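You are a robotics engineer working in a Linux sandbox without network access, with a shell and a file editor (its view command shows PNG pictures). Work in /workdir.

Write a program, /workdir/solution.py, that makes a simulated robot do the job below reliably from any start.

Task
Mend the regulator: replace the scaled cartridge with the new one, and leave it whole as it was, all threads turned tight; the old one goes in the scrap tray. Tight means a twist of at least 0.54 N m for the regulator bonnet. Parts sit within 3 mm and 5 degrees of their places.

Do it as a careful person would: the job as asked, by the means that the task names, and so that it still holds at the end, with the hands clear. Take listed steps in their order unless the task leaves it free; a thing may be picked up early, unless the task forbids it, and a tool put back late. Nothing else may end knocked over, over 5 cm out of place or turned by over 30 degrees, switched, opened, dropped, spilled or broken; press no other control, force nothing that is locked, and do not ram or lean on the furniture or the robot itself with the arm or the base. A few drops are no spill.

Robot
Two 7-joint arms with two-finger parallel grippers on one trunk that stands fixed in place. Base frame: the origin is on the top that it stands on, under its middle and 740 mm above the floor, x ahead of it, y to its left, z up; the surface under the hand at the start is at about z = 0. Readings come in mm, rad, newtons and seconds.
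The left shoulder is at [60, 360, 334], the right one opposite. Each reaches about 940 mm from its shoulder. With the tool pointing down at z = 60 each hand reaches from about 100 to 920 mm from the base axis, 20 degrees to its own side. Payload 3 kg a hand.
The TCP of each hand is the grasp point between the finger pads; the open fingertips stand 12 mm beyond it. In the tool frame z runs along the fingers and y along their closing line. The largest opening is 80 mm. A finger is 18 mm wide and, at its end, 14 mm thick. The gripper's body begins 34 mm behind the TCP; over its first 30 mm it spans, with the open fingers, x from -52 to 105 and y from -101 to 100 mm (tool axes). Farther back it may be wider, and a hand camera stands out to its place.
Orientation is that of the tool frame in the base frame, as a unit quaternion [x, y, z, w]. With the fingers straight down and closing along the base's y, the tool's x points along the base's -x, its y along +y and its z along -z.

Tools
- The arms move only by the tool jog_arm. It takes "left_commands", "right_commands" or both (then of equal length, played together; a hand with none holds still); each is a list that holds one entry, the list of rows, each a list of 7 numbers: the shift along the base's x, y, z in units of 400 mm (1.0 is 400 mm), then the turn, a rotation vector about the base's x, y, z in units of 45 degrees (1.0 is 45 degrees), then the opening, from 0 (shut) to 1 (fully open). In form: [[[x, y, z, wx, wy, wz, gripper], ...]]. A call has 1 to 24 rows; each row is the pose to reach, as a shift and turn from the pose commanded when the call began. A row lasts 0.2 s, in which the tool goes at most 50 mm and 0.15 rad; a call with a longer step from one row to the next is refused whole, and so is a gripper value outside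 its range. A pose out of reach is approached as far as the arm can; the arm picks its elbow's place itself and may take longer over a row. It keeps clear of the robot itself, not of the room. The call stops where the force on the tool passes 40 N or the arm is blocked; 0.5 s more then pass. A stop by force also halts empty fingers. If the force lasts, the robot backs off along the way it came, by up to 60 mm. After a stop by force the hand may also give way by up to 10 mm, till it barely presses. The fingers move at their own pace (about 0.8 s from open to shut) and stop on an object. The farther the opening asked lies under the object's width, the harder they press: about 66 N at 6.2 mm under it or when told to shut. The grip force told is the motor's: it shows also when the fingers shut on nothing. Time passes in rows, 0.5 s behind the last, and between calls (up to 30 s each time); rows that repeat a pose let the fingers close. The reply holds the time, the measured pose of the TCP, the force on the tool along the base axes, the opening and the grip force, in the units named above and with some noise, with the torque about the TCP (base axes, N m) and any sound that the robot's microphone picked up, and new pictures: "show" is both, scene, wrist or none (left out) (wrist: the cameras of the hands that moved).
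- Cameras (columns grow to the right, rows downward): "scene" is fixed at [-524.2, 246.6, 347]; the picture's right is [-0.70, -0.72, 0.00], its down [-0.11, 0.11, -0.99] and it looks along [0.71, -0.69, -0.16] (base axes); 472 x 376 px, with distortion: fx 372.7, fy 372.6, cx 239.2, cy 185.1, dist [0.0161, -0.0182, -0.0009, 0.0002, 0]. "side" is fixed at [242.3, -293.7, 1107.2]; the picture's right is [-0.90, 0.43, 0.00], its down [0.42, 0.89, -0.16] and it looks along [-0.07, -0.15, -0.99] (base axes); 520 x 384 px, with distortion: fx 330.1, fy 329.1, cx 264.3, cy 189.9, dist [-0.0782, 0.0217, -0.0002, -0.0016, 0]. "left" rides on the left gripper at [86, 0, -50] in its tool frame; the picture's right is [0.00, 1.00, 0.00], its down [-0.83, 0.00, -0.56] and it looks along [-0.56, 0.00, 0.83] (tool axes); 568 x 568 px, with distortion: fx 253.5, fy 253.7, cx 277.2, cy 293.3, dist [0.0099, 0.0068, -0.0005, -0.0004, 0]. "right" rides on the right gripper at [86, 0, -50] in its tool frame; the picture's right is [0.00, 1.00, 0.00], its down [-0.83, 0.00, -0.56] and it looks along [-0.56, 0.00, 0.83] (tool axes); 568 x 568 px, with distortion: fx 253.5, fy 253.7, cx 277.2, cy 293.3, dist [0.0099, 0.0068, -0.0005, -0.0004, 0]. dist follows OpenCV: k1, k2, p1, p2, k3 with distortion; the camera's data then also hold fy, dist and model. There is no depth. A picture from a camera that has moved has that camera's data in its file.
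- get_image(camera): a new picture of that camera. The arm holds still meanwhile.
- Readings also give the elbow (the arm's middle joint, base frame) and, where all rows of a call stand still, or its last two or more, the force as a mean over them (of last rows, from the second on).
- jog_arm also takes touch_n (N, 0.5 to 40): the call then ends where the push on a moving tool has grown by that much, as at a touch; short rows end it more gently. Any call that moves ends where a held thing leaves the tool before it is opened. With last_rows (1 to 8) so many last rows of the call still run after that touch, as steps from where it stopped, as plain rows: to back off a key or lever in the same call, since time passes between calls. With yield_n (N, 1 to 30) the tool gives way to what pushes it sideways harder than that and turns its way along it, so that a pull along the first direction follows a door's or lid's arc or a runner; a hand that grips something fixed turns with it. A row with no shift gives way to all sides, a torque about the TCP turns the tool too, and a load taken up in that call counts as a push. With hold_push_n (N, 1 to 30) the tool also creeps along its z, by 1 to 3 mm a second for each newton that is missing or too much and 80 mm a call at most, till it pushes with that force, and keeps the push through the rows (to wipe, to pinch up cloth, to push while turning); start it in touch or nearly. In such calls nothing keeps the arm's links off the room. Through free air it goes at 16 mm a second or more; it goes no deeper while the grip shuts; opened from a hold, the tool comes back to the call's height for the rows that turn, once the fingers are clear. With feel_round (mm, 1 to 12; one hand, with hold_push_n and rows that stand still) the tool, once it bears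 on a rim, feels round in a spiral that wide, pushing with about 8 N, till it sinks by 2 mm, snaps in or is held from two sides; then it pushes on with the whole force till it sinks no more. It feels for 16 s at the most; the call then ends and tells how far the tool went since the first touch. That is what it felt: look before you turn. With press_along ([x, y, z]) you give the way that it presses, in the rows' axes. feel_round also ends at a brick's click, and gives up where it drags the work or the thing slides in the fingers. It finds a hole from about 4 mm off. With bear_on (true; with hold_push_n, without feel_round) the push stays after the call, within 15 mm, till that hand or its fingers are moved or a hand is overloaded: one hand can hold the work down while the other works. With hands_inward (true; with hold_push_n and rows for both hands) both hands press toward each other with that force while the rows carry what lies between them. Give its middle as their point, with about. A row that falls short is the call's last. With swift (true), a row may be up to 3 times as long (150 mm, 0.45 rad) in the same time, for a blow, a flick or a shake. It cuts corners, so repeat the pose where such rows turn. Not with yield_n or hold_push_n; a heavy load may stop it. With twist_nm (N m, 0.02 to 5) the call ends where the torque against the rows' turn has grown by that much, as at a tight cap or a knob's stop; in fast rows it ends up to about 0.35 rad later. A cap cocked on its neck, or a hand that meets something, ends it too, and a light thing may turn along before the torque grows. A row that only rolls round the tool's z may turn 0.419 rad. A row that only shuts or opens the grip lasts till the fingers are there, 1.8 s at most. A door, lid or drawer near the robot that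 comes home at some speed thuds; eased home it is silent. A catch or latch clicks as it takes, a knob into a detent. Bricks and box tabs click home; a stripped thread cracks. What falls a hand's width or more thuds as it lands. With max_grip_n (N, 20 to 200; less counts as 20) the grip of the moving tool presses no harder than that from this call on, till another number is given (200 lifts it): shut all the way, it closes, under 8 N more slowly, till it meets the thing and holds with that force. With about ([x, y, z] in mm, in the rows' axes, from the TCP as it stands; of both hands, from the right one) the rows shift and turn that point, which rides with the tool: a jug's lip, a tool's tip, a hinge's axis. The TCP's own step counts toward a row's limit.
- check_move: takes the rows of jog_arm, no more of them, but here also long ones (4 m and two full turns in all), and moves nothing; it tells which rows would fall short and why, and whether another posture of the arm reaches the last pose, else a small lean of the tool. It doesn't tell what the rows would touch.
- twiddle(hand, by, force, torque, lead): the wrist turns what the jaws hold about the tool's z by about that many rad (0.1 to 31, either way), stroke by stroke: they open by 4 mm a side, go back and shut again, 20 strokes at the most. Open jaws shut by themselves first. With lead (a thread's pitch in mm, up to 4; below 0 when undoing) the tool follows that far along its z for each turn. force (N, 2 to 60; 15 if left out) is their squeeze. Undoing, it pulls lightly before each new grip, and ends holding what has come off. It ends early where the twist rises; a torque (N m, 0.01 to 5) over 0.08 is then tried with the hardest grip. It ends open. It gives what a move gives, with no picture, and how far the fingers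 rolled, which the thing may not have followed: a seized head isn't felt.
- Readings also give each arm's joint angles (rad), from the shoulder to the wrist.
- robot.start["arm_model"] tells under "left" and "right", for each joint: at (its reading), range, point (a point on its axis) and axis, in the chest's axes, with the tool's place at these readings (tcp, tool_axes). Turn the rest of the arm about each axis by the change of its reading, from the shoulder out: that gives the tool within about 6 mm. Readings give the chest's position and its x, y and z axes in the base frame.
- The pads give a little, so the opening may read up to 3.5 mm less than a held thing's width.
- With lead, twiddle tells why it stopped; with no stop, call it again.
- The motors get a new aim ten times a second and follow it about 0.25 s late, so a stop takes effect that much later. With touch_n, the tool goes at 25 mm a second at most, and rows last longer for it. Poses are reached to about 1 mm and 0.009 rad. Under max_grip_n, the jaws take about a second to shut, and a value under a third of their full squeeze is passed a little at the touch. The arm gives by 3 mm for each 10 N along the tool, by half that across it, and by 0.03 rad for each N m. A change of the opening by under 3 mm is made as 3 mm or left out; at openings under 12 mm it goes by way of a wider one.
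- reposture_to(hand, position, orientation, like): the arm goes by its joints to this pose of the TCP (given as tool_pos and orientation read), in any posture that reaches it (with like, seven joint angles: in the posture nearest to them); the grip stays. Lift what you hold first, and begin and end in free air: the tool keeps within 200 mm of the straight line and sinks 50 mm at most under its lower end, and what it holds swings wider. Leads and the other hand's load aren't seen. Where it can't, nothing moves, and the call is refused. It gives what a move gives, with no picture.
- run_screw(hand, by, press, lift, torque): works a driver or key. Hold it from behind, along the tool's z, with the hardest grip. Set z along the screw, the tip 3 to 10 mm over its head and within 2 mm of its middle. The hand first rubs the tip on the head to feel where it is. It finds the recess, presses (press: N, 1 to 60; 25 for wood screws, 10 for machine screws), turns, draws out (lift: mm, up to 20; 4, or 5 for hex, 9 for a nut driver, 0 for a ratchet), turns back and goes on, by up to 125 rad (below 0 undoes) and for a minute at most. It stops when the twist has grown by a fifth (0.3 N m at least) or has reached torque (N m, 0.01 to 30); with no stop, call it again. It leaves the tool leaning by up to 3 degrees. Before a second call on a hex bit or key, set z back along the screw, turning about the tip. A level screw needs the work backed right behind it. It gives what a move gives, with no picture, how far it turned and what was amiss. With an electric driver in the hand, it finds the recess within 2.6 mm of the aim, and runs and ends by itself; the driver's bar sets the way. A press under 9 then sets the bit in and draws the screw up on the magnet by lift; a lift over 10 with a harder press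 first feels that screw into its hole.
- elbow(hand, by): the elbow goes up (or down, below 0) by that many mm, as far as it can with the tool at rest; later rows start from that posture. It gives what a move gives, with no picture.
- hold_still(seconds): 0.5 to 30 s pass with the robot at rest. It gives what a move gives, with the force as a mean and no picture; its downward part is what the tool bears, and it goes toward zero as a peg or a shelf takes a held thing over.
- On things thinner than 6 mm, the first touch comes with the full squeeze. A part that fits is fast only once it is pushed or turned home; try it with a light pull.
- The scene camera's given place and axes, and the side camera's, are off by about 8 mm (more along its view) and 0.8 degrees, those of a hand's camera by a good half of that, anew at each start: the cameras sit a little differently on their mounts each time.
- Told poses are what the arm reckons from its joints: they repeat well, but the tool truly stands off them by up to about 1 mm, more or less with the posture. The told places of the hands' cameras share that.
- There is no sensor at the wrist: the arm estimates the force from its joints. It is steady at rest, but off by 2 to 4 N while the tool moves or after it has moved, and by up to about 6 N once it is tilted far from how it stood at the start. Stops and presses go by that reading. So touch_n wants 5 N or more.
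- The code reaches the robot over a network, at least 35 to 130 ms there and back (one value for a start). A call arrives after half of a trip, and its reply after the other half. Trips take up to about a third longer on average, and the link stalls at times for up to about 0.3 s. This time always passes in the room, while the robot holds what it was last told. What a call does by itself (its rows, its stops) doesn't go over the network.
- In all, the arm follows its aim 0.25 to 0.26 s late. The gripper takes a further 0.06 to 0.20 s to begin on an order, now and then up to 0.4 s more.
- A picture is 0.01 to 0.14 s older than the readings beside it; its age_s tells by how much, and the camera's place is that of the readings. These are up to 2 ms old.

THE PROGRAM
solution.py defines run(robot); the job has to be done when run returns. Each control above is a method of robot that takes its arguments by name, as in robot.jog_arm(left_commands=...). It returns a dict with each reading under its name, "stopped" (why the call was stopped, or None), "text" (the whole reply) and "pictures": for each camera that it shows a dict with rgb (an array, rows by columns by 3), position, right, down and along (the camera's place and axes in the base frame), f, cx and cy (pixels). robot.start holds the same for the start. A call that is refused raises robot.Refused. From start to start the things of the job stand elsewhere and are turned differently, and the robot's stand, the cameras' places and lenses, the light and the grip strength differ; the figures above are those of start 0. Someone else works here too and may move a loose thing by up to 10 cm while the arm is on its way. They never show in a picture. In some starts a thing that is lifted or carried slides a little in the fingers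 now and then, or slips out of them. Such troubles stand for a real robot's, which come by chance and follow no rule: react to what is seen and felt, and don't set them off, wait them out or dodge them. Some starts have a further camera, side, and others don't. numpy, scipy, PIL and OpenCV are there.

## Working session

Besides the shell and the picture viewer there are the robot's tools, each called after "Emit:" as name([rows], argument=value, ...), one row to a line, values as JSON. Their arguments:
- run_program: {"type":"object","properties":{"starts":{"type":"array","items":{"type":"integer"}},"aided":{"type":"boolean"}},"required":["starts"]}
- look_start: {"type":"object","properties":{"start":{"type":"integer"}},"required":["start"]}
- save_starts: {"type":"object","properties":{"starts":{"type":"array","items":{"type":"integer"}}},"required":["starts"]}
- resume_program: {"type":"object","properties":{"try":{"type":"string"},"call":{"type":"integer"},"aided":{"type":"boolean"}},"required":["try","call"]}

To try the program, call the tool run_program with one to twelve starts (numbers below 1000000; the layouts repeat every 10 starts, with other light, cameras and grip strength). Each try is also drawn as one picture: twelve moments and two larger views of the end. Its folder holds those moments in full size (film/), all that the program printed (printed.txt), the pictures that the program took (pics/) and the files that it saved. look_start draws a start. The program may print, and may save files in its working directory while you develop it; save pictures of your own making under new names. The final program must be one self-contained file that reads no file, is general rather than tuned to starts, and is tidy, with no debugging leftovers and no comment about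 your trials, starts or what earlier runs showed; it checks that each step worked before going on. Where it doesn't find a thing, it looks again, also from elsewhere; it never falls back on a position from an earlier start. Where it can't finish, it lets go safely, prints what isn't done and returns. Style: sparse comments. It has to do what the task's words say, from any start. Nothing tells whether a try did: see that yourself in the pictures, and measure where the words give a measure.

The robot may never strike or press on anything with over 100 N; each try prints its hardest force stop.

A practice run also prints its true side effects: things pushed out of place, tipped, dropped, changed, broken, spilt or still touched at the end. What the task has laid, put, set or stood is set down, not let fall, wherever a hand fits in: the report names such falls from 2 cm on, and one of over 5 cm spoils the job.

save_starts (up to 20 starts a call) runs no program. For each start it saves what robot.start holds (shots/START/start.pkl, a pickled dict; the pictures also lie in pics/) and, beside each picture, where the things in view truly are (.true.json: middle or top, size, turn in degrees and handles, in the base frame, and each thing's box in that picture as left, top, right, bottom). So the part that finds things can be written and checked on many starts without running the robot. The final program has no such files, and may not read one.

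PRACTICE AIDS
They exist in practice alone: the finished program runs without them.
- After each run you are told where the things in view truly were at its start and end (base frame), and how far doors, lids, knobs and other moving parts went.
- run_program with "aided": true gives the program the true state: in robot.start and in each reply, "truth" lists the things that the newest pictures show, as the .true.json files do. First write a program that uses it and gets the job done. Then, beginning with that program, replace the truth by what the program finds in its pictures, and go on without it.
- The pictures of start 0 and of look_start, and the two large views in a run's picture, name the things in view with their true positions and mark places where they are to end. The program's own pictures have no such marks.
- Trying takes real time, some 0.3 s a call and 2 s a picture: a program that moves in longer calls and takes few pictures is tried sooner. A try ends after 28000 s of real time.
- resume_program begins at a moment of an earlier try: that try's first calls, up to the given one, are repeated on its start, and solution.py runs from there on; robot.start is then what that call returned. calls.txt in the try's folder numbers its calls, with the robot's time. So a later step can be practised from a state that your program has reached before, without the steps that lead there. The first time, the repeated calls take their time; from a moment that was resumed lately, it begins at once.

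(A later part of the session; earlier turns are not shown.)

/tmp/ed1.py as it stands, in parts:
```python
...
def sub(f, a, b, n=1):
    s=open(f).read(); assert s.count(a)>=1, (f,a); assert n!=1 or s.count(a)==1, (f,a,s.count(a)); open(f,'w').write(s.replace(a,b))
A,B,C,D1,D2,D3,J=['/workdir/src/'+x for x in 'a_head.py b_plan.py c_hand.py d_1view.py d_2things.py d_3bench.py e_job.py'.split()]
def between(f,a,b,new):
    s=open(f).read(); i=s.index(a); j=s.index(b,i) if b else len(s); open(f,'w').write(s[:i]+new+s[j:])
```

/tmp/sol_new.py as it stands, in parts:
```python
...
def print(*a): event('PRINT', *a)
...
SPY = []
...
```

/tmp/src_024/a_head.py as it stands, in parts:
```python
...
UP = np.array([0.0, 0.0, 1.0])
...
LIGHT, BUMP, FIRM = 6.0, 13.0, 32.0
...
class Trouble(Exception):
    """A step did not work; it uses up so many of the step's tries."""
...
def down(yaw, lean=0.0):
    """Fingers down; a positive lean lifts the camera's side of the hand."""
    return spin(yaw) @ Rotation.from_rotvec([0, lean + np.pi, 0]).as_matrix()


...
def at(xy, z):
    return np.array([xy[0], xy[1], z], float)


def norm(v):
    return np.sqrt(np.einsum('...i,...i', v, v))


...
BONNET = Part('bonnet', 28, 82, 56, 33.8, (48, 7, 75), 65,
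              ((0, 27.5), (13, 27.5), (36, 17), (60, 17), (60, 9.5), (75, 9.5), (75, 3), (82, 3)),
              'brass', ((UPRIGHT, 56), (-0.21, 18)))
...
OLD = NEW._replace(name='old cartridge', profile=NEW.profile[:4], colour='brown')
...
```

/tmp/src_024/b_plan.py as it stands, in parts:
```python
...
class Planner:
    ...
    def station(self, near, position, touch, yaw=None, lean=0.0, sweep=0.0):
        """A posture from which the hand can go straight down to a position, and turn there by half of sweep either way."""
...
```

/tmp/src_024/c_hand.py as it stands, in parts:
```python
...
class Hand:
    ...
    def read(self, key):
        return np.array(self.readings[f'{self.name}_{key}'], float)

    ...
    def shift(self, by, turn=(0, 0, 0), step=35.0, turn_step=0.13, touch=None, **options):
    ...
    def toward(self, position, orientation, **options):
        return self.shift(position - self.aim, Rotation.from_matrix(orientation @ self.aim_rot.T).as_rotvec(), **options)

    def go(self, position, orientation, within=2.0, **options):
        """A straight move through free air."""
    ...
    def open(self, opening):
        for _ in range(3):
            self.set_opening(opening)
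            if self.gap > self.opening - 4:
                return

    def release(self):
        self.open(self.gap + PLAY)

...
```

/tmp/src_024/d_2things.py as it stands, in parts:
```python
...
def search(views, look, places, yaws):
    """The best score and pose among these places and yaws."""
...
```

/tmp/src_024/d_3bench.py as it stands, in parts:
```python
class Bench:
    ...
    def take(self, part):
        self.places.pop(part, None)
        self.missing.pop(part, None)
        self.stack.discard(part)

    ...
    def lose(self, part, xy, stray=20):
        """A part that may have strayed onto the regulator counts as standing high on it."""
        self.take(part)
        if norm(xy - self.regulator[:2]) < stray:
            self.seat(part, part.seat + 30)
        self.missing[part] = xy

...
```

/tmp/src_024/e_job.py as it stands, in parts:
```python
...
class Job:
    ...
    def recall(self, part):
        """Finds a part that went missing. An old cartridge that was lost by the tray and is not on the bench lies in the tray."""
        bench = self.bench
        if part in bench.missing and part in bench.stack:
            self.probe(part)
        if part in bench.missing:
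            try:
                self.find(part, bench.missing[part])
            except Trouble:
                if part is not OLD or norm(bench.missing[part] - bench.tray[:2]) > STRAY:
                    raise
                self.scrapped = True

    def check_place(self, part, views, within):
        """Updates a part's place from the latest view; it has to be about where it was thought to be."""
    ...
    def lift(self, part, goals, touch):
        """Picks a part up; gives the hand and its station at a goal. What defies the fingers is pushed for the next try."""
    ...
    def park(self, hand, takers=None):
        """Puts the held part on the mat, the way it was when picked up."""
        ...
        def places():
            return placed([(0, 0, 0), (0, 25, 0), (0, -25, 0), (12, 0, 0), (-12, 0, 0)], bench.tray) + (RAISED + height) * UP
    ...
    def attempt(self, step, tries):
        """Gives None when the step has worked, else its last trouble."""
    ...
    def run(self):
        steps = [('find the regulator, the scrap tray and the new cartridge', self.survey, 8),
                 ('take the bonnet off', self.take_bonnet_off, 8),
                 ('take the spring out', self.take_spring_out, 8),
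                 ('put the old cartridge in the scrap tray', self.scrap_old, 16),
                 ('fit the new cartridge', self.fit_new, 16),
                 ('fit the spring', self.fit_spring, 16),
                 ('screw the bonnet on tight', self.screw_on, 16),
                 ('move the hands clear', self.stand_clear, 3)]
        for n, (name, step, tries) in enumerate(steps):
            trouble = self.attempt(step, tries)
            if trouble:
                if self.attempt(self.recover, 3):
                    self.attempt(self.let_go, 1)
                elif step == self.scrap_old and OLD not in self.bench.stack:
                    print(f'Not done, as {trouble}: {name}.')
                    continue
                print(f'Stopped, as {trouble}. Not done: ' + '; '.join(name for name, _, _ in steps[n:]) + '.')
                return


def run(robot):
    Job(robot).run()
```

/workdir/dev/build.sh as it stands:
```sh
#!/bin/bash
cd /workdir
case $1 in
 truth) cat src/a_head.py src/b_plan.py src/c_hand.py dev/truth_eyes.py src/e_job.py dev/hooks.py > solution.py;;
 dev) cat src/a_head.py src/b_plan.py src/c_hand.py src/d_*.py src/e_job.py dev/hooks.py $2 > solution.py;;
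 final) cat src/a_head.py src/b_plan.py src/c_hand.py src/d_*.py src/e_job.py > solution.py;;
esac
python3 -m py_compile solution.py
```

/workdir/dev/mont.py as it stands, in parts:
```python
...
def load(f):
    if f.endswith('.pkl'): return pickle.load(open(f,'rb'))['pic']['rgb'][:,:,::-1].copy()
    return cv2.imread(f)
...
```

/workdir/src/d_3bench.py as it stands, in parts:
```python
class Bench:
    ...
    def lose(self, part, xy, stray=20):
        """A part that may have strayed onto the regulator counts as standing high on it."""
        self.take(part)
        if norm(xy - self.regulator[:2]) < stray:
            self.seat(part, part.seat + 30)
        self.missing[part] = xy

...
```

```bash
cd /workdir; dev/build.sh dev; grep -l blocked runs/024*/log.txt; grep '^!!' runs/024_start158/log.txt | grep -v 'heard\|MOVED\|slipped out' | cut -c4-150 | head -70; echo; grep '^!!' runs/024_start135/log.txt | cut -c4-150 | head -8
```

```text
64 INJECT bonnet [ 251.  -199.5  215.4]
87 FIND bonnet [ 69. -74.  21.] -0.2 true [68.0, -72.0, 21.0] 104 n 87 rel [-183.  128.   21.]
100 INJECT spring [ 251.1 -199.9  215.3]
141 INJECT old cartridge [ 250.1 -200.7  214.9]
257 FIND old cartridge [ 584. -239.   18.] 0.2 true [294.0, -382.0, 18.0] 80 n 257 rel [  43. -182.   18.]
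257 TROUBLE the old cartridge is out of clear reach
298 FIND old cartridge [ 293. -382.   18.] 0.2 true [294.0, -382.0, 18.0] 80 n 294 rel [  43. -182.   18.]
310 TROUBLE the old cartridge is not where it was
449 FIND old cartridge [ 498. -277.   18.] 0.2 true [294.0, -382.0, 18.0] 80 n 449 rel [  43. -182.   18.]
449 TROUBLE the old cartridge is out of clear reach
539 FIND old cartridge [583. 340.  18.] 0.2 true [294.0, -382.0, 18.0] 80 n 539 rel [  43. -182.   18.]
544 TROUBLE the old cartridge is not where it was
568 FIND old cartridge [634. 217.  18.] 0.2 true [294.0, -382.0, 18.0] 80 n 568 rel [  43. -182.   18.]
574 TROUBLE the old cartridge is not where it was
592 FIND old cartridge [582. 341.  18.] 0.2 true [294.0, -382.0, 18.0] 80 n 592 rel [  43. -182.   18.]
597 TROUBLE the old cartridge is not where it was
612 FIND old cartridge [585. 327.  18.] 0.2 true [294.0, -382.0, 18.0] 80 n 612 rel [  43. -182.   18.]
618 TROUBLE the old cartridge has been moved
624 TROUBLE the old cartridge is not where it was
640 FIND old cartridge [579. 329.  18.] 0.2 true [294.0, -382.0, 18.0] 80 n 640 rel [  43. -182.   18.]
644 TROUBLE the old cartridge is not where it was
663 FIND old cartridge [624. 252.  18.] 0.2 true [294.0, -382.0, 18.0] 80 n 663 rel [  43. -182.   18.]
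670 TROUBLE the old cartridge is not where it was
686 FIND old cartridge [582. 343.  18.] 0.2 true [294.0, -382.0, 18.0] 80 n 686 rel [  43. -182.   18.]
690 TROUBLE the old cartridge is not where it was
PRINT Not done, as the old cartridge is not where it was: put the old cartridge in the scrap tray.
707 INJECT new cartridge [ 269.5 -400.4  215.1]
734 FIND new cartridge [ 186. -325.   23.] 0.2 true [188.0, -321.0, 18.0] 80 n 734 rel [ -63. -121.   18.]
744 TROUBLE the new cartridge is not where it was
850 FIND new cartridge [ 191. -325.   23.] 0.2 true [188.0, -321.0, 18.0] 80 n 850 rel [ -63. -121.   18.]
866 TROUBLE the fingers did not find the new cartridge
974 FIND new cartridge [ 172. -335.   18.] 0.2 true [173.0, -334.0, 18.0] 80 n 974 rel [ -78. -134.   18.]
983 >pick>approach>descend>go ["left hand out of reach, approached as far as the arm can: row 4 (row 4: the arm would meet the robot's body; short 
984 >pick>approach>descend>go ["left hand out of reach, approached as far as the arm can: row 1 (row 1: the arm would meet the robot's body; short 
985 >pick>approach>descend>go ["left hand out of reach, approached as far as the arm can: row 1 (row 1: the arm would meet the robot's body; short 
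985 TROUBLE the left hand did not reach its aim
990 >pick>approach>descend>go ["left hand out of reach, approached as far as the arm can: row 4 (row 4: the arm would meet the robot's body; short 
993 >pick>approach>descend>go ["left hand out of reach, approached as far as the arm can: row 1 (row 1: the arm would meet the robot's body; short 
997 t_new>fit>fetch>lift>pick ["left hand out of reach, approached as far as the arm can: row 1 (row 1: the arm would meet the robot's body; short 
998 fetch>lift>pick>_jr>go stopped in row 3 (left hand): the held thing left the tool; the commanded pose is now the measured one
1100 FIND new cartridge [ 242. -437.   18.] 0.2 true [244.0, -433.0, 18.0] 80 n 1100 rel [  -7. -233.   18.]
1106 pick>approach>visit>travel>_hs REFUSED it found no way there; nothing moved
1118 lift>pick>_jr>rise>go ["right hand out of reach, approached as far as the arm can: row 2 (row 2: the arm would meet the robot's body; short by
1131 TROUBLE the new cartridge cannot be taken all the way
1180 fetch>lift>pick>_jr>go stopped in row 3 (left hand): the held thing left the tool; the commanded pose is now the measured one
1197 FIND spring [ 370. -344.   21.] 1.6 true [369.0, -342.0, 21.0] 0 n 1197 rel [ 118. -142.   21.]
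1214 INJECT spring [ 369.3 -341.9  214.6]
1249 FIND spring [ 333. -329.   12.] 0.0 true [333.0, -328.0, 13.0] 90 n 1249 rel [  82. -128.   13.]
1273 TROUBLE the spring cannot be taken all the way
1293 TROUBLE the spring cannot be taken all the way
1313 fit_spring>fit>feel SLID regulator spring [-9.64 -0.38  6.38] [-12.79  -0.51   7.01] t 0
1345 INJECT bonnet [192.3 -68.2 211.6]
1364 FIND bonnet [ 202. -102.   26.] -0.2 true [203.0, -100.0, 25.0] 96 n 1364 rel [-48. 100.  25.]
1390 TROUBLE the bonnet cannot be taken all the way
1411 TROUBLE the bonnet cannot be taken all the way
END t3761 calls 1488 cpu 1648

66 INJECT bonnet [240.9  45.1 262.2]
67 k>visit>travel>_hs>_maybe ['heard: thud, thud']
68 MOVED regulator bonnet [-67.0, -240.0, 24.0] [-435. -310. -718.] 103
68 k>visit>travel>_hs>_maybe ['heard: thud, thud, thud']
69 TROUBLE the bonnet slipped out of the fingers
111 TROUBLE the bonnet is not to be seen
111 FIND bonnet None None true [-435.0, -307.0, -718.0] 103 n 111 rel [-736. -457. -718.]
161 TROUBLE the bonnet is not to be seen
```

```bash
cd /workdir; python3 - <<'E'
exec(open('/tmp/ed1.py').read())
between(J,"        for n, (name, step, tries) in enumerate(steps):","\n\ndef run(robot):","""        while steps:
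            _, step, tries = steps[0]
            trouble = self.attempt(step, tries)
            if not trouble:
                steps.pop(0)
            elif self.attempt(self.recover, 3):
                self.attempt(self.let_go, 1)
                break
            elif step == self.scrap_old and not self.bench.stack:
                # An old cartridge that lies awkwardly waits until the other parts are off the bench.
                steps.insert(-1, steps.pop(0))
            else:
                break
        if steps:
            print(f'Stopped, as {trouble}. Not done: ' + '; '.join(name for name, _, _ in steps) + '.')
""")
sub(J,"""                    raise
                self.scrapped = True
""","""                    raise
                self.scrapped = True
""")
sub(D3,"""        \"\"\"A part that may have strayed onto the regulator counts as standing high on it.\"\"\"
        self.take(part)
        if norm(xy - self.regulator[:2]) < stray:""","""        \"\"\"A part that may have strayed onto the open regulator counts as standing high on it.\"\"\"
        self.take(part)
        if norm(xy - self.regulator[:2]) < stray and BONNET not in self.stack:""")
E
tail -45 src/e_job.py
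cat > dev/defer.py <<'E'

_scrap = Job.scrap_old; _FIRST = []
def scrap_old(job):
    if not _FIRST:
        _FIRST.append(1)
        hand, _ = job.lift(OLD, [at(job.bench.regulator, 91)], ['regulator']); job.park(hand)
        xy = job.bench.places[OLD].xy
        raise Trouble('practice: deferred', 16)
    if len(_FIRST) == 1:
        _FIRST.append(1); job.bench.lose(OLD, job.bench.places[OLD].xy, 400)
    return _scrap(job)
Job.scrap_old = scrap_old
E
dev/build.sh dev dev/defer.py
```

```text
            if hand.part and hand.feel(at(hand.pos, 0), hand.aim_rot):
                hand.release()
                self.rise(hand)

    def attempt(self, step, tries):
        """Gives None when the step has worked, else its last trouble."""
        trouble = None
        while tries > 0:
            try:
                if trouble:
                    self.recover()
                return step()
            except Trouble as found:
                trouble = found
                tries -= found.tries
        return trouble

    def run(self):
        steps = [('find the regulator, the scrap tray and the new cartridge', self.survey, 8),
                 ('take the bonnet off', self.take_bonnet_off, 8),
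                 ('take the spring out', self.take_spring_out, 8),
                 ('put the old cartridge in the scrap tray', self.scrap_old, 16),
                 ('fit the new cartridge', self.fit_new, 16),
                 ('fit the spring', self.fit_spring, 16),
                 ('screw the bonnet on tight', self.screw_on, 16),
                 ('move the hands clear', self.stand_clear, 3)]
        while steps:
            _, step, tries = steps[0]
            trouble = self.attempt(step, tries)
            if not trouble:
                steps.pop(0)
            elif self.attempt(self.recover, 3):
                self.attempt(self.let_go, 1)
                break
            elif step == self.scrap_old and not self.bench.stack:
                # An old cartridge that lies awkwardly waits until the other parts are off the bench.
                steps.insert(-1, steps.pop(0))
            else:
                break
        if steps:
            print(f'Stopped, as {trouble}. Not done: ' + '; '.join(name for name, _, _ in steps) + '.')


def run(robot):
    Job(robot).run()
```

Emit:
run_program(starts=[3,8], aided=true)

```text
start 3: the program ran to its end; ended at 667 s after 278 calls; force stops 0; side effects: none; picture: runs/025_start3/film.png
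truly, at the start (base frame, mm): new cartridge middle [165.0, 62.0, 28.0], turned -28.0 degrees; regulator bonnet middle [301.0, 50.0, 106.0], turned -90.0 degrees; scrap tray top [116.0, -109.0, 4.0], turned 89.0 degrees; leaflet middle [583.0, 70.0, 133.0], turned -90.0 degrees; diaphragm box middle [661.0, 550.0, 30.0], turned -86.0 degrees; bonnet spanner middle [451.0, -310.0, 22.0], turned 0.0 degrees; tool rest middle [451.0, -310.0, 10.0], turned 0.0 degrees
truly, at the end (base frame, mm): new cartridge middle [301.0, 50.0, 66.0], turned -49.0 degrees; regulator bonnet middle [301.0, 50.0, 106.0], turned -6.0 degrees; scaled cartridge middle [116.0, -112.0, 32.0], turned 39.0 degrees; scrap tray top [116.0, -109.0, 4.0], turned 89.0 degrees
108 TROUBLE practice: deferred
END t667 calls 278 cpu 63

start 8: the program ran to its end; ended at 709 s after 282 calls; force stops 0; side effects: none; picture: runs/025_start8/film.png
truly, at the start (base frame, mm): new cartridge middle [270.0, -399.0, 28.0], turned -41.0 degrees; regulator bonnet middle [251.0, -200.0, 106.0], turned -90.0 degrees; scrap tray top [68.0, -679.0, 4.0], turned -69.0 degrees; bonnet spanner middle [302.0, -494.0, 22.0], turned 8.0 degrees; leaflet middle [460.0, -60.0, 133.0], turned -69.0 degrees; tool rest middle [302.0, -494.0, 10.0], turned 8.0 degrees
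truly, at the end (base frame, mm): new cartridge middle [251.0, -200.0, 66.0], turned -84.0 degrees; regulator bonnet middle [251.0, -200.0, 106.0], turned 30.0 degrees; scaled cartridge middle [69.0, -679.0, 32.0], turned 104.0 degrees; scrap tray top [68.0, -679.0, 4.0], turned -69.0 degrees
108 TROUBLE practice: deferred
END t709 calls 282 cpu 81
```

```bash
cd /workdir; dev/build.sh final; rm -rf /tmp/src_026; cp -r src /tmp/src_026; cp solution.py /tmp/final_026.py; wc -l solution.py; grep -n 'print\|truth\|open(.*[\x27"]\|pickle\|import\|sleep\|SPY\|event(' solution.py | cut -c1-140; echo; grep -n '#' solution.py | cut -c1-160
```

```text
1712 solution.py
2:from collections import namedtuple
3:from functools import lru_cache
4:from itertools import islice, product
6:import cv2
7:import numpy as np
8:from scipy.ndimage import binary_opening
9:from scipy.optimize import least_squares
10:from scipy.spatial import cKDTree
11:from scipy.spatial.transform import Rotation
1708:            print(f'Stopped, as {trouble}. Not done: ' + '; '.join(name for name, _, _ in steps) + '.')

73:# A part is round, with profile as (height, radius) pairs. The fingers take it at the height hold, where it has this width, or
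74:# else at one of its waists; seat is its foot's height in the regulator. A stance is the rise of its axis and the height of the
75:# held point over the top that it rests on.
83:# Verdigris makes the old cartridge's stem look like the mat.
86:# Where a part's held point is, and which way its axis runs from foot to top.
101:# Kinematics, obstacles and planning
317:            # With the upper arm near level, the robot may put the elbow far from where it is asked to.
409:# Moving a hand
557:            # Close to the robot itself only plain moves are taken.
570:# Pictures
708:# What the things look like. A look gives, for a view and some poses, groups of points with the layer expected there.
1057:# The job
1059:# How a part is taken: at which height of it, at what width, with what opening, with what turn of the hand from its axis and with
1060:# what lean; width and turn may be left open. final is the lean at which it is then put in its place, None if it cannot be. Once
1061:# it is held: its held point and its axis in the tool frame, and its Place with the yaw counted from the hand's.
1120:    # Getting about
1186:    # Looking
1304:    # Picking up and setting down
1504:            # A part that has slid in the fingers hangs lower, so that the hand stops higher.
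1513:    # The bonnet's thread
1602:    # The steps
1703:                # An old cartridge that lies awkwardly waits until the other parts are off the bench.
```

Emit:
run_program(starts=[160,161,162,163,164,165,166,167,168,169,170,177])

```text
start 160: the program ran to its end; ended at 640 s after 257 calls; force stops 0; side effects: none; picture: runs/026_start160/film.png
truly, at the start (base frame, mm): new cartridge middle [287.0, -401.0, 28.0], turned -56.0 degrees; regulator bonnet middle [251.0, -200.0, 106.0], turned -90.0 degrees; scrap tray top [32.0, -604.0, 4.0], turned -87.0 degrees; leaflet middle [517.0, -283.0, 133.0], turned -71.0 degrees; bonnet spanner middle [238.0, -567.0, 22.0], turned -3.0 degrees; tool rest middle [238.0, -567.0, 10.0], turned -3.0 degrees
truly, at the end (base frame, mm): new cartridge middle [251.0, -200.0, 66.0], turned -49.0 degrees; regulator bonnet middle [251.0, -200.0, 106.0], turned 7.0 degrees; scaled cartridge middle [32.0, -606.0, 32.0], turned 133.0 degrees; scrap tray top [32.0, -604.0, 4.0], turned -87.0 degrees; bonnet spanner middle [238.0, -567.0, 22.0], turned -3.0 degrees

start 161: the program ran to its end; ended at 653 s after 261 calls; force stops 1, the hardest at 40 N; side effects: none; picture: runs/026_start161/film.png
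truly, at the start (base frame, mm): new cartridge middle [194.0, -94.0, 28.0], turned -177.0 degrees; regulator bonnet middle [301.0, -150.0, 106.0], turned -90.0 degrees; scrap tray top [115.0, -646.0, 4.0], turned -89.0 degrees; leaflet middle [561.0, -161.0, 133.0], turned -75.0 degrees; bonnet spanner middle [289.0, -384.0, 22.0], turned 15.0 degrees; tool rest middle [289.0, -384.0, 10.0], turned 15.0 degrees
truly, at the end (base frame, mm): new cartridge middle [301.0, -150.0, 66.0], turned -170.0 degrees; regulator bonnet middle [301.0, -150.0, 106.0], turned -12.0 degrees; scaled cartridge middle [115.0, -648.0, 32.0], turned 146.0 degrees; scrap tray top [115.0, -646.0, 4.0], turned -89.0 degrees; inlet strainer middle [166.0, 750.0, 12.0], turned -90.0 degrees

start 162: the program ran to its end; ended at 624 s after 249 calls; force stops 0; side effects: none; picture: runs/026_start162/film.png
truly, at the start (base frame, mm): new cartridge middle [148.0, -189.0, 28.0], turned -4.0 degrees; regulator bonnet middle [301.0, -200.0, 106.0], turned -90.0 degrees; scrap tray top [74.0, -704.0, 4.0], turned -114.0 degrees; leaflet middle [495.0, -120.0, 133.0], turned -80.0 degrees; bonnet spanner middle [221.0, -471.0, 22.0], turned 2.0 degrees; tool rest middle [220.0, -471.0, 10.0], turned 2.0 degrees
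truly, at the end (base frame, mm): new cartridge middle [301.0, -200.0, 66.0], turned 22.0 degrees; regulator bonnet middle [301.0, -200.0, 106.0], turned -31.0 degrees; scaled cartridge middle [80.0, -704.0, 32.0], turned -125.0 degrees; scrap tray top [74.0, -704.0, 4.0], turned -114.0 degrees

start 163: the program ran to its end; ended at 613 s after 243 calls; force stops 0; side effects: none; picture: runs/026_start163/film.png
truly, at the start (base frame, mm): new cartridge middle [165.0, 62.0, 28.0], turned -28.0 degrees; regulator bonnet middle [301.0, 50.0, 106.0], turned -90.0 degrees; scrap tray top [116.0, -109.0, 4.0], turned 89.0 degrees; bonnet spanner middle [451.0, -310.0, 22.0], turned 0.0 degrees; leaflet middle [583.0, 70.0, 133.0], turned -89.0 degrees; tool rest middle [451.0, -310.0, 10.0], turned 0.0 degrees
truly, at the end (base frame, mm): new cartridge middle [301.0, 51.0, 66.0], turned -52.0 degrees; regulator spring middle [300.0, 51.0, 99.0], turned 144.0 degrees; regulator bonnet middle [301.0, 50.0, 106.0], turned 22.0 degrees; scaled cartridge middle [120.0, -108.0, 32.0], turned -142.0 degrees; scrap tray top [116.0, -109.0, 4.0], turned 89.0 degrees

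start 164: the program ran to its end; ended at 611 s after 253 calls; force stops 0; side effects: none; picture: runs/026_start164/film.png
truly, at the start (base frame, mm): new cartridge middle [382.0, -282.0, 28.0], turned -160.0 degrees; regulator bonnet middle [301.0, -150.0, 106.0], turned -90.0 degrees; scrap tray top [169.0, -615.0, 4.0], turned -129.0 degrees; leaflet middle [557.0, -92.0, 133.0], turned -82.0 degrees; bonnet spanner middle [320.0, -425.0, 22.0], turned -20.0 degrees; tool rest middle [320.0, -425.0, 10.0], turned -20.0 degrees; scrap tray middle [169.0, -615.0, 13.0], turned -129.0 degrees
truly, at the end (base frame, mm): new cartridge middle [301.0, -150.0, 66.0], turned -158.0 degrees; regulator spring middle [301.0, -150.0, 99.0], turned -9.0 degrees; regulator bonnet middle [301.0, -150.0, 106.0], turned 44.0 degrees; scaled cartridge middle [155.0, -634.0, 32.0], turned 132.0 degrees; scrap tray top [169.0, -615.0, 4.0], turned -129.0 degrees

start 165: the program ran to its end; ended at 630 s after 246 calls; force stops 0; side effects: none; picture: runs/026_start165/film.png
truly, at the start (base frame, mm): new cartridge middle [358.0, -70.0, 28.0], turned 161.0 degrees; regulator bonnet middle [301.0, 150.0, 106.0], turned -90.0 degrees; scrap tray top [73.0, -172.0, 4.0], turned -96.0 degrees; leaflet middle [506.0, 62.0, 133.0], turned -90.0 degrees; diaphragm box middle [661.0, 650.0, 30.0], turned -86.0 degrees; bonnet spanner middle [465.0, -234.0, 22.0], turned -20.0 degrees; tool rest middle [465.0, -234.0, 10.0], turned -20.0 degrees
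truly, at the end (base frame, mm): new cartridge middle [301.0, 150.0, 66.0], turned -155.0 degrees; regulator bonnet middle [301.0, 150.0, 106.0], turned -86.0 degrees; scaled cartridge middle [84.0, -174.0, 32.0], turned 3.0 degrees; scrap tray top [73.0, -172.0, 4.0], turned -96.0 degrees

start 166: the program ran to its end; ended at 691 s after 267 calls; force stops 0; side effects: none; picture: runs/026_start166/film.png
truly, at the start (base frame, mm): new cartridge middle [293.0, 193.0, 28.0], turned 113.0 degrees; regulator bonnet middle [201.0, 150.0, 106.0], turned -90.0 degrees; scrap tray top [64.0, -172.0, 4.0], turned -81.0 degrees; leaflet middle [518.0, 69.0, 133.0], turned -91.0 degrees; diaphragm box middle [561.0, 650.0, 30.0], turned -86.0 degrees
truly, at the end (base frame, mm): new cartridge middle [201.0, 150.0, 66.0], turned 98.0 degrees; regulator bonnet middle [201.0, 150.0, 106.0], turned 48.0 degrees; scaled cartridge middle [72.0, -170.0, 32.0], turned -2.0 degrees; scrap tray top [64.0, -172.0, 4.0], turned -81.0 degrees

start 167: the program ran to its end; ended at 620 s after 273 calls; force stops 1, the hardest at 68 N; side effects: none; picture: runs/026_start167/film.png
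truly, at the start (base frame, mm): new cartridge middle [246.0, -85.0, 28.0], turned -39.0 degrees; regulator bonnet middle [99.0, -50.0, 106.0], turned 90.0 degrees; scrap tray top [346.0, 277.0, 4.0], turned 72.0 degrees
truly, at the end (base frame, mm): new cartridge middle [99.0, -51.0, 66.0], turned -152.0 degrees; regulator spring middle [98.0, -50.0, 99.0], turned 45.0 degrees; regulator bonnet middle [99.0, -50.0, 106.0], turned 146.0 degrees; scaled cartridge middle [360.0, 277.0, 32.0], turned -88.0 degrees; scrap tray top [346.0, 277.0, 4.0], turned 72.0 degrees

start 168: the program ran to its end; ended at 656 s after 274 calls; force stops 0; side effects: none; picture: runs/026_start168/film.png
truly, at the start (base frame, mm): new cartridge middle [270.0, -399.0, 28.0], turned -41.0 degrees; regulator bonnet middle [251.0, -200.0, 106.0], turned -90.0 degrees; scrap tray top [68.0, -679.0, 4.0], turned -69.0 degrees; leaflet middle [460.0, -60.0, 133.0], turned -69.0 degrees; bonnet spanner middle [302.0, -494.0, 22.0], turned 8.0 degrees; tool rest middle [302.0, -494.0, 10.0], turned 8.0 degrees
truly, at the end (base frame, mm): new cartridge middle [251.0, -200.0, 66.0], turned -80.0 degrees; regulator spring middle [251.0, -200.0, 99.0], turned 76.0 degrees; regulator bonnet middle [251.0, -200.0, 106.0], turned 29.0 degrees; scaled cartridge middle [68.0, -678.0, 32.0], turned 150.0 degrees; scrap tray top [68.0, -679.0, 4.0], turned -69.0 degrees

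start 169: the program ran to its end; ended at 823 s after 382 calls; force stops 0; side effects: none; picture: runs/026_start169/film.png
truly, at the start (base frame, mm): new cartridge middle [266.0, -399.0, 28.0], turned -122.0 degrees; regulator bonnet middle [251.0, -200.0, 106.0], turned -90.0 degrees; scrap tray top [-7.0, -605.0, 4.0], turned -108.0 degrees; leaflet middle [502.0, -213.0, 133.0], turned -97.0 degrees; bonnet spanner middle [225.0, -613.0, 22.0], turned 22.0 degrees; diaphragm box middle [611.0, 300.0, 30.0], turned -86.0 degrees
truly, at the end (base frame, mm): new cartridge middle [251.0, -200.0, 66.0], turned 163.0 degrees; regulator bonnet middle [251.0, -200.0, 106.0], turned 70.0 degrees; scaled cartridge middle [0.0, -609.0, 32.0], turned 134.0 degrees; scrap tray top [-7.0, -605.0, 4.0], turned -108.0 degrees; bonnet spanner middle [225.0, -613.0, 22.0], turned 22.0 degrees; tool rest middle [225.0, -613.0, 10.0], turned 22.0 degrees

start 170: the program ran to its end; ended at 647 s after 260 calls; force stops 0; side effects: none; picture: runs/026_start170/film.png
truly, at the start (base frame, mm): new cartridge middle [287.0, -401.0, 28.0], turned -56.0 degrees; regulator bonnet middle [251.0, -200.0, 106.0], turned -90.0 degrees; scrap tray top [32.0, -604.0, 4.0], turned -87.0 degrees; leaflet middle [517.0, -283.0, 133.0], turned -71.0 degrees; bonnet spanner middle [238.0, -567.0, 22.0], turned -3.0 degrees; tool rest middle [238.0, -567.0, 10.0], turned -3.0 degrees; diaphragm box middle [611.0, 300.0, 30.0], turned -86.0 degrees
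truly, at the end (base frame, mm): new cartridge middle [251.0, -200.0, 66.0], turned -98.0 degrees; regulator spring middle [251.0, -200.0, 99.0], turned 137.0 degrees; regulator bonnet middle [251.0, -200.0, 106.0], turned -4.0 degrees; scaled cartridge middle [23.0, -607.0, 32.0], turned 130.0 degrees; scrap tray top [32.0, -604.0, 4.0], turned -87.0 degrees; bonnet spanner middle [238.0, -567.0, 22.0], turned -3.0 degrees

start 177: the program ran to its end; ended at 673 s after 292 calls; force stops 0; side effects: none; picture: runs/026_start177/film.png
truly, at the start (base frame, mm): new cartridge middle [246.0, -85.0, 28.0], turned -39.0 degrees; regulator bonnet middle [99.0, -50.0, 106.0], turned 90.0 degrees; scrap tray top [346.0, 278.0, 4.0], turned 72.0 degrees; scrap tray middle [346.0, 278.0, 13.0], turned 72.0 degrees
truly, at the end (base frame, mm): new cartridge middle [99.0, -51.0, 66.0], turned 155.0 degrees; regulator spring middle [99.0, -50.0, 99.0], turned -66.0 degrees; regulator bonnet middle [99.0, -50.0, 106.0], turned 143.0 degrees; scaled cartridge middle [359.0, 275.0, 32.0], turned -69.0 degrees; scrap tray top [346.0, 278.0, 4.0], turned 72.0 degrees
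```

```bash
cd /workdir; head -5 runs/026_start167/calls.txt | cut -c1-300; grep -n -i 'limit\|68' runs/026_start167/calls.txt | cut -c1-260 | head; cat runs/026_start*/printed.txt | head; ls runs/026_start167
```

```text
1 1.6 s jog_arm
2 3.6 s jog_arm
3 3.6 s get_image
4 5.7 s jog_arm
5 5.8 s get_image
25:25 68.1 s jog_arm
68:68 161.2 s jog_arm
72:72 168.8 s jog_arm
111:111 268.1 s jog_arm
153:153 368.7 s jog_arm
168:168 399.7 s reposture_to
268:268 613.6 s reposture_to
calls.txt
film
film.png
pics
printed.txt
solution.py
```

View /workdir/runs/026_start169/film.png

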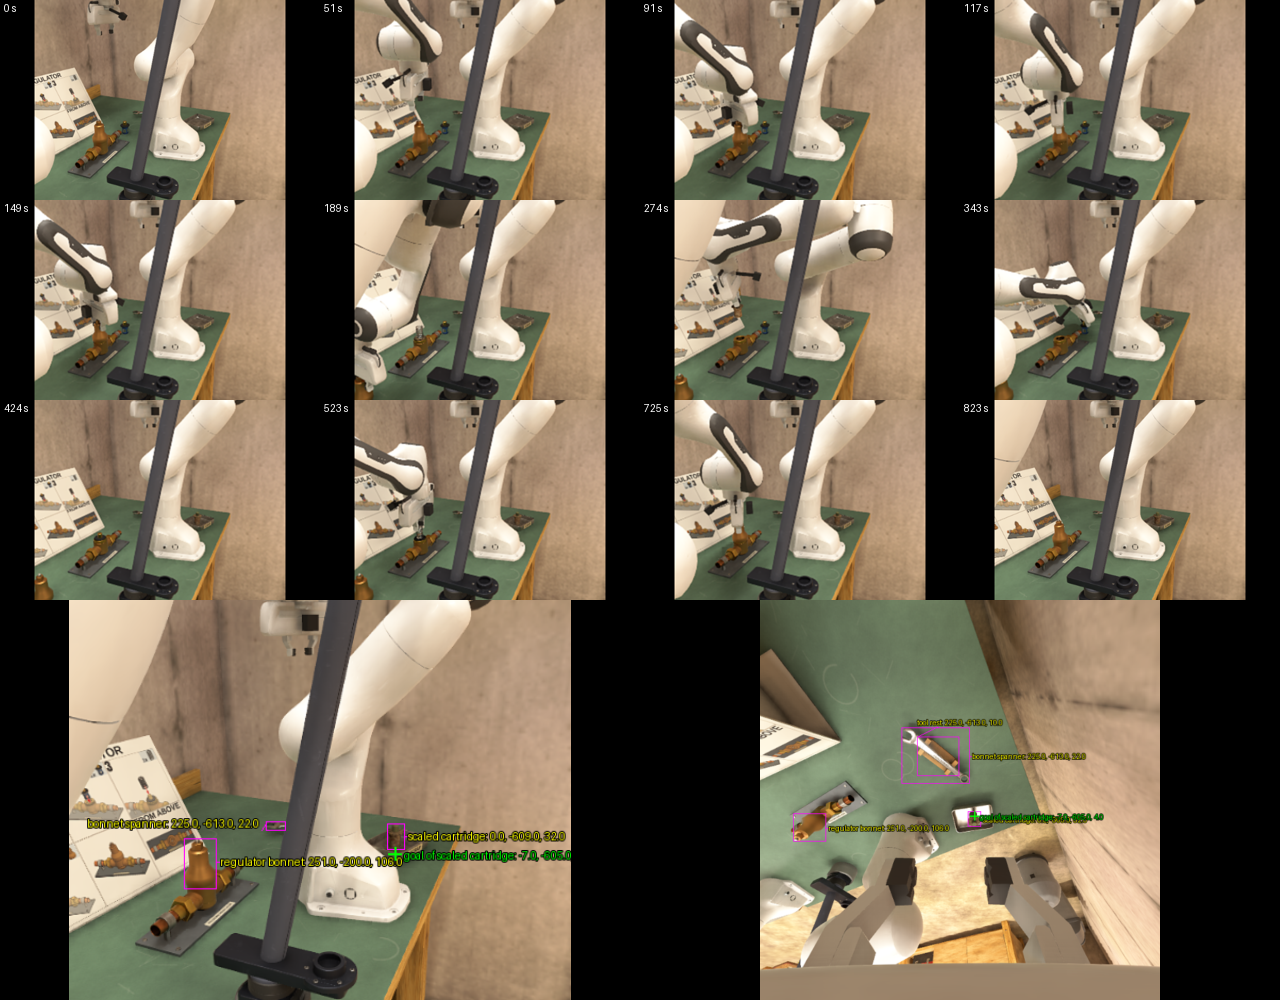

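```bash
cd /workdir; cat > dev/spike.py <<'E'

import re as _re, json as _js
def _sd(job, hand, station, z, touch, within):
    part, grasp, orientation = hand.part, hand.grasp, down(station.yaw, station.lean)
    position = at(station.xy, z + grasp.stance.z - (orientation @ grasp.point)[2])
    hand.go(position + 10 * UP, orientation)
    rng = np.random.default_rng(1); out = []; raw = SPY[0]._r; hand.robot = raw
    try:
        for block in range(12):
            for step, grip in ((0.8, 200), (0.4, 200), (1.6, 200), (0.8, 25)):
                for k in range(8):
                    hand.toward(at(position, hand.pos[2] + 2.5 + rng.uniform(0, 1.5)), orientation, max_grip_n=grip)
                    s = hand.toward(at(position, hand.pos[2] - 8.5), orientation, step=step, touch=LIGHT)
                    m = _re.search(r'limit at (\d+)', s or '')
                    out.append((step, grip, int(m.group(1)) if m else 0, float(hand.pos[2]), float(hand.force[2]), bool(s)))
            _js.dump(out, open('spike.json', 'w'))
    except Trouble: _js.dump(out, open('spike.json', 'w'))
    hand.release(); hand.shift(100 * UP)
    raise KeyboardInterrupt
Job.set_down = _sd
_r2 = _run
def _run(robot):
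    try: _r2(robot)
    except KeyboardInterrupt: pass
E
dev/build.sh dev dev/spike.py
```

```text
(no output)
```

Emit:
run_program(starts=[95,25,167,74], aided=true)

```text
start 95: the program ran to its end; ended at 1350 s after 839 calls; force stops 85, the hardest at 74 N; side effects: none; picture: runs/027_start95/film.png
truly, at the start (base frame, mm): new cartridge middle [358.0, -70.0, 28.0], turned 161.0 degrees; regulator bonnet middle [301.0, 150.0, 106.0], turned -90.0 degrees; scrap tray top [73.0, -172.0, 4.0], turned -96.0 degrees; leaflet middle [506.0, 62.0, 133.0], turned -90.0 degrees; bonnet spanner middle [465.0, -234.0, 22.0], turned -20.0 degrees; tool rest middle [465.0, -234.0, 10.0], turned -20.0 degrees
truly, at the end (base frame, mm): new cartridge middle [358.0, -70.0, 28.0], turned 161.0 degrees; regulator spring middle [301.0, 149.0, 99.0], turned -90.0 degrees; regulator bonnet middle [239.0, -74.0, 41.0], turned -180.0 degrees; scaled cartridge middle [301.0, 150.0, 66.0], turned -90.0 degrees; scrap tray top [73.0, -172.0, 4.0], turned -96.0 degrees; scrap tray middle [73.0, -172.0, 13.0], turned -96.0 degrees; leaflet middle [506.0, 62.0, 133.0], turned -90.0 degrees; tool rest middle [465.0, -234.0, 10.0], turned -20.0 degrees; bonnet spanner middle [465.0, -234.0, 22.0], turned -20.0 degrees
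END t171 calls 69 cpu 27

start 25: the program ran to its end; ended at 1379 s after 841 calls; force stops 2, the hardest at 40 N; side effects: none; picture: runs/027_start25/film.png
truly, at the start (base frame, mm): new cartridge middle [358.0, -70.0, 28.0], turned 161.0 degrees; regulator bonnet middle [301.0, 150.0, 106.0], turned -90.0 degrees; scrap tray top [73.0, -172.0, 4.0], turned -96.0 degrees; leaflet middle [506.0, 62.0, 133.0], turned -90.0 degrees; bonnet spanner middle [465.0, -234.0, 22.0], turned -20.0 degrees; tool rest middle [465.0, -234.0, 10.0], turned -20.0 degrees
truly, at the end (base frame, mm): new cartridge middle [358.0, -70.0, 28.0], turned 161.0 degrees; regulator spring middle [301.0, 150.0, 99.0], turned -90.0 degrees; regulator bonnet middle [396.0, 519.0, 41.0], turned 84.0 degrees; scaled cartridge middle [301.0, 150.0, 66.0], turned -90.0 degrees; scrap tray top [73.0, -172.0, 4.0], turned -96.0 degrees; diaphragm box middle [661.0, 650.0, 30.0], turned -86.0 degrees
END t173 calls 71 cpu 27

start 167: the program ran to its end; ended at 1336 s after 854 calls; force stops 144, the hardest at 118 N; side effects: none; picture: runs/027_start167/film.png
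truly, at the start (base frame, mm): new cartridge middle [246.0, -85.0, 28.0], turned -39.0 degrees; regulator bonnet middle [99.0, -50.0, 106.0], turned 90.0 degrees; scrap tray top [346.0, 277.0, 4.0], turned 72.0 degrees
truly, at the end (base frame, mm): new cartridge middle [246.0, -85.0, 28.0], turned -39.0 degrees; regulator spring middle [99.0, -50.0, 99.0], turned 90.0 degrees; regulator bonnet middle [288.0, 58.0, 41.0], turned 167.0 degrees; scaled cartridge middle [99.0, -50.0, 66.0], turned 90.0 degrees; scrap tray top [346.0, 277.0, 4.0], turned 72.0 degrees; scrap tray middle [346.0, 277.0, 13.0], turned 72.0 degrees; bonnet spanner middle [95.0, 230.0, 22.0], turned -167.0 degrees; tool rest middle [95.0, 230.0, 10.0], turned -167.0 degrees
END t190 calls 84 cpu 30

start 74: the program ran to its end; ended at 1304 s after 838 calls; force stops 138, the hardest at 99 N; side effects: prv bonnet is still touched; picture: runs/027_start74/film.png
truly, at the start (base frame, mm): new cartridge middle [382.0, -282.0, 28.0], turned -160.0 degrees; regulator bonnet middle [301.0, -150.0, 106.0], turned -90.0 degrees; scrap tray top [169.0, -615.0, 4.0], turned -129.0 degrees; leaflet middle [557.0, -92.0, 133.0], turned -82.0 degrees; bonnet spanner middle [320.0, -425.0, 22.0], turned -20.0 degrees; tool rest middle [320.0, -425.0, 10.0], turned -20.0 degrees; scrap tray middle [169.0, -615.0, 13.0], turned -129.0 degrees
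truly, at the end (base frame, mm): new cartridge middle [382.0, -282.0, 28.0], turned -160.0 degrees; regulator spring middle [301.0, -149.0, 99.0], turned -90.0 degrees; regulator bonnet middle [260.0, 91.0, 141.0], turned 57.0 degrees; scaled cartridge middle [301.0, -150.0, 66.0], turned -90.0 degrees; scrap tray top [169.0, -615.0, 4.0], turned -129.0 degrees; leaflet middle [557.0, -92.0, 133.0], turned -82.0 degrees
END t164 calls 68 cpu 27
```

```bash
cd /workdir; cp /tmp/final_026.py solution.py; python3 - <<'E'
import json,glob,numpy as np
for f in sorted(glob.glob('runs/027*/spike.json')):
    o=json.load(open(f)); print(f,len(o))
    for key in ((0.4,200),(0.8,200),(1.6,200),(0.8,25)):
        v=[x for x in o if tuple(x[:2])==key]
        if v: print('  ',key,len(v),'touched',sum(x[5] for x in v),'spikes',sorted(x[2] for x in v if x[2]),'z',np.percentile([x[3] for x in v],[0,50,100]).round(1),'F',np.percentile([x[4] for x in v],[50,100]).round(1))
E
```

```text
runs/027_start167/spike.json 384
   (0.4, 200) 96 touched 96 spikes [40, 40, 40, 40, 40, 40, 40, 40, 40, 40, 40, 40, 40, 40, 40, 40, 40, 40, 40, 42, 43, 44, 48, 48, 51, 52, 55, 60, 67, 68, 72, 73, 76, 80] z [54.7 55.  57.3] F [0.9 6.5]
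   (0.8, 200) 96 touched 95 spikes [40, 40, 40, 40, 40, 40, 40, 40, 40, 40, 40, 40, 40, 40, 40, 40, 40, 40, 40, 40, 42, 44, 44, 44, 47, 48, 51, 53, 53, 58, 66, 66, 69, 71, 77, 82, 90, 92, 93, 107] z [54.7 55.  60.2] F [ 0.8 11.9]
   (1.6, 200) 96 touched 96 spikes [40, 40, 40, 40, 40, 40, 40, 40, 40, 40, 40, 40, 42, 43, 45, 48, 50, 50, 52, 57, 58, 60, 85, 91, 104] z [54.7 55.  56.9] F [ 0.8 29.6]
   (0.8, 25) 96 touched 96 spikes [40, 40, 40, 40, 40, 40, 40, 40, 40, 40, 40, 40, 40, 40, 40, 40, 40, 40, 44, 46, 50, 50, 52, 60, 65, 65, 72, 87, 93] z [54.8 55.  55.8] F [1.1 5.2]
runs/027_start25/spike.json 384
   (0.4, 200) 96 touched 96 spikes [] z [52.8 54.6 56.7] F [-0.4  1.9]
   (0.8, 200) 96 touched 94 spikes [] z [52.7 54.4 60.7] F [-0.5  1.7]
   (1.6, 200) 96 touched 96 spikes [40, 40] z [52.9 54.3 56.9] F [-0.2  1.9]
   (0.8, 25) 96 touched 96 spikes [] z [52.7 54.2 56.5] F [-0.6  1.3]
runs/027_start74/spike.json 384
   (0.4, 200) 96 touched 96 spikes [40, 40, 40, 40, 40, 40, 40, 40, 40, 40, 40, 40, 40, 40, 40, 40, 40, 40, 40, 40, 40, 40, 46, 47, 48, 49, 51, 52, 58, 60, 61, 64, 67, 68, 86] z [54.4 54.8 56.8] F [2.2 5.8]
   (0.8, 200) 96 touched 95 spikes [40, 40, 40, 40, 40, 40, 40, 40, 40, 40, 40, 40, 40, 40, 40, 40, 41, 44, 45, 49, 59, 67, 70] z [54.5 54.8 61.2] F [ 2.8 20. ]
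   (1.6, 200) 96 touched 96 spikes [40, 40, 40, 40, 40, 40, 40, 40, 40, 40, 40, 40, 40, 40, 40, 40, 40, 40, 40, 41, 43, 43, 46, 47, 54, 56, 61, 64, 65, 68, 70, 73, 99] z [54.5 54.8 56.8] F [ 2.  26.4]
   (0.8, 25) 96 touched 96 spikes [40, 40, 40, 40, 40, 40, 40, 40, 40, 40, 40, 40, 40, 40, 40, 40, 40, 43, 44, 45, 47, 49, 50, 53, 61, 62, 64, 68, 73] z [54.4 54.8 56.3] F [2.5 8.1]
runs/027_start95/spike.json 384
   (0.4, 200) 96 touched 96 spikes [40, 40, 40, 40, 40, 40, 40, 40, 40, 40, 40, 40, 40, 40, 40, 40, 40, 40, 40, 40, 40, 40, 40, 40, 40, 40, 50, 53, 64] z [47.5 49.4 57.7] F [ 0.4 27.7]
   (0.8, 200) 96 touched 95 spikes [40, 40, 40, 40, 40, 40, 40, 40, 40, 40, 40, 40, 40, 40, 40, 40, 40, 53] z [47.5 49.6 61.2] F [0.8 5.9]
   (1.6, 200) 96 touched 96 spikes [40, 40, 40, 40, 40, 40, 40, 40, 40, 40, 40, 40, 40, 40, 40, 40, 40, 40, 40, 41, 42, 44, 45, 58, 62, 74] z [47.6 49.1 56.9] F [ 0.6 19.1]
   (0.8, 25) 96 touched 96 spikes [40, 40, 40, 40, 40, 40, 41, 48] z [47.6 48.7 56.2] F [ 1.  21.3]
```

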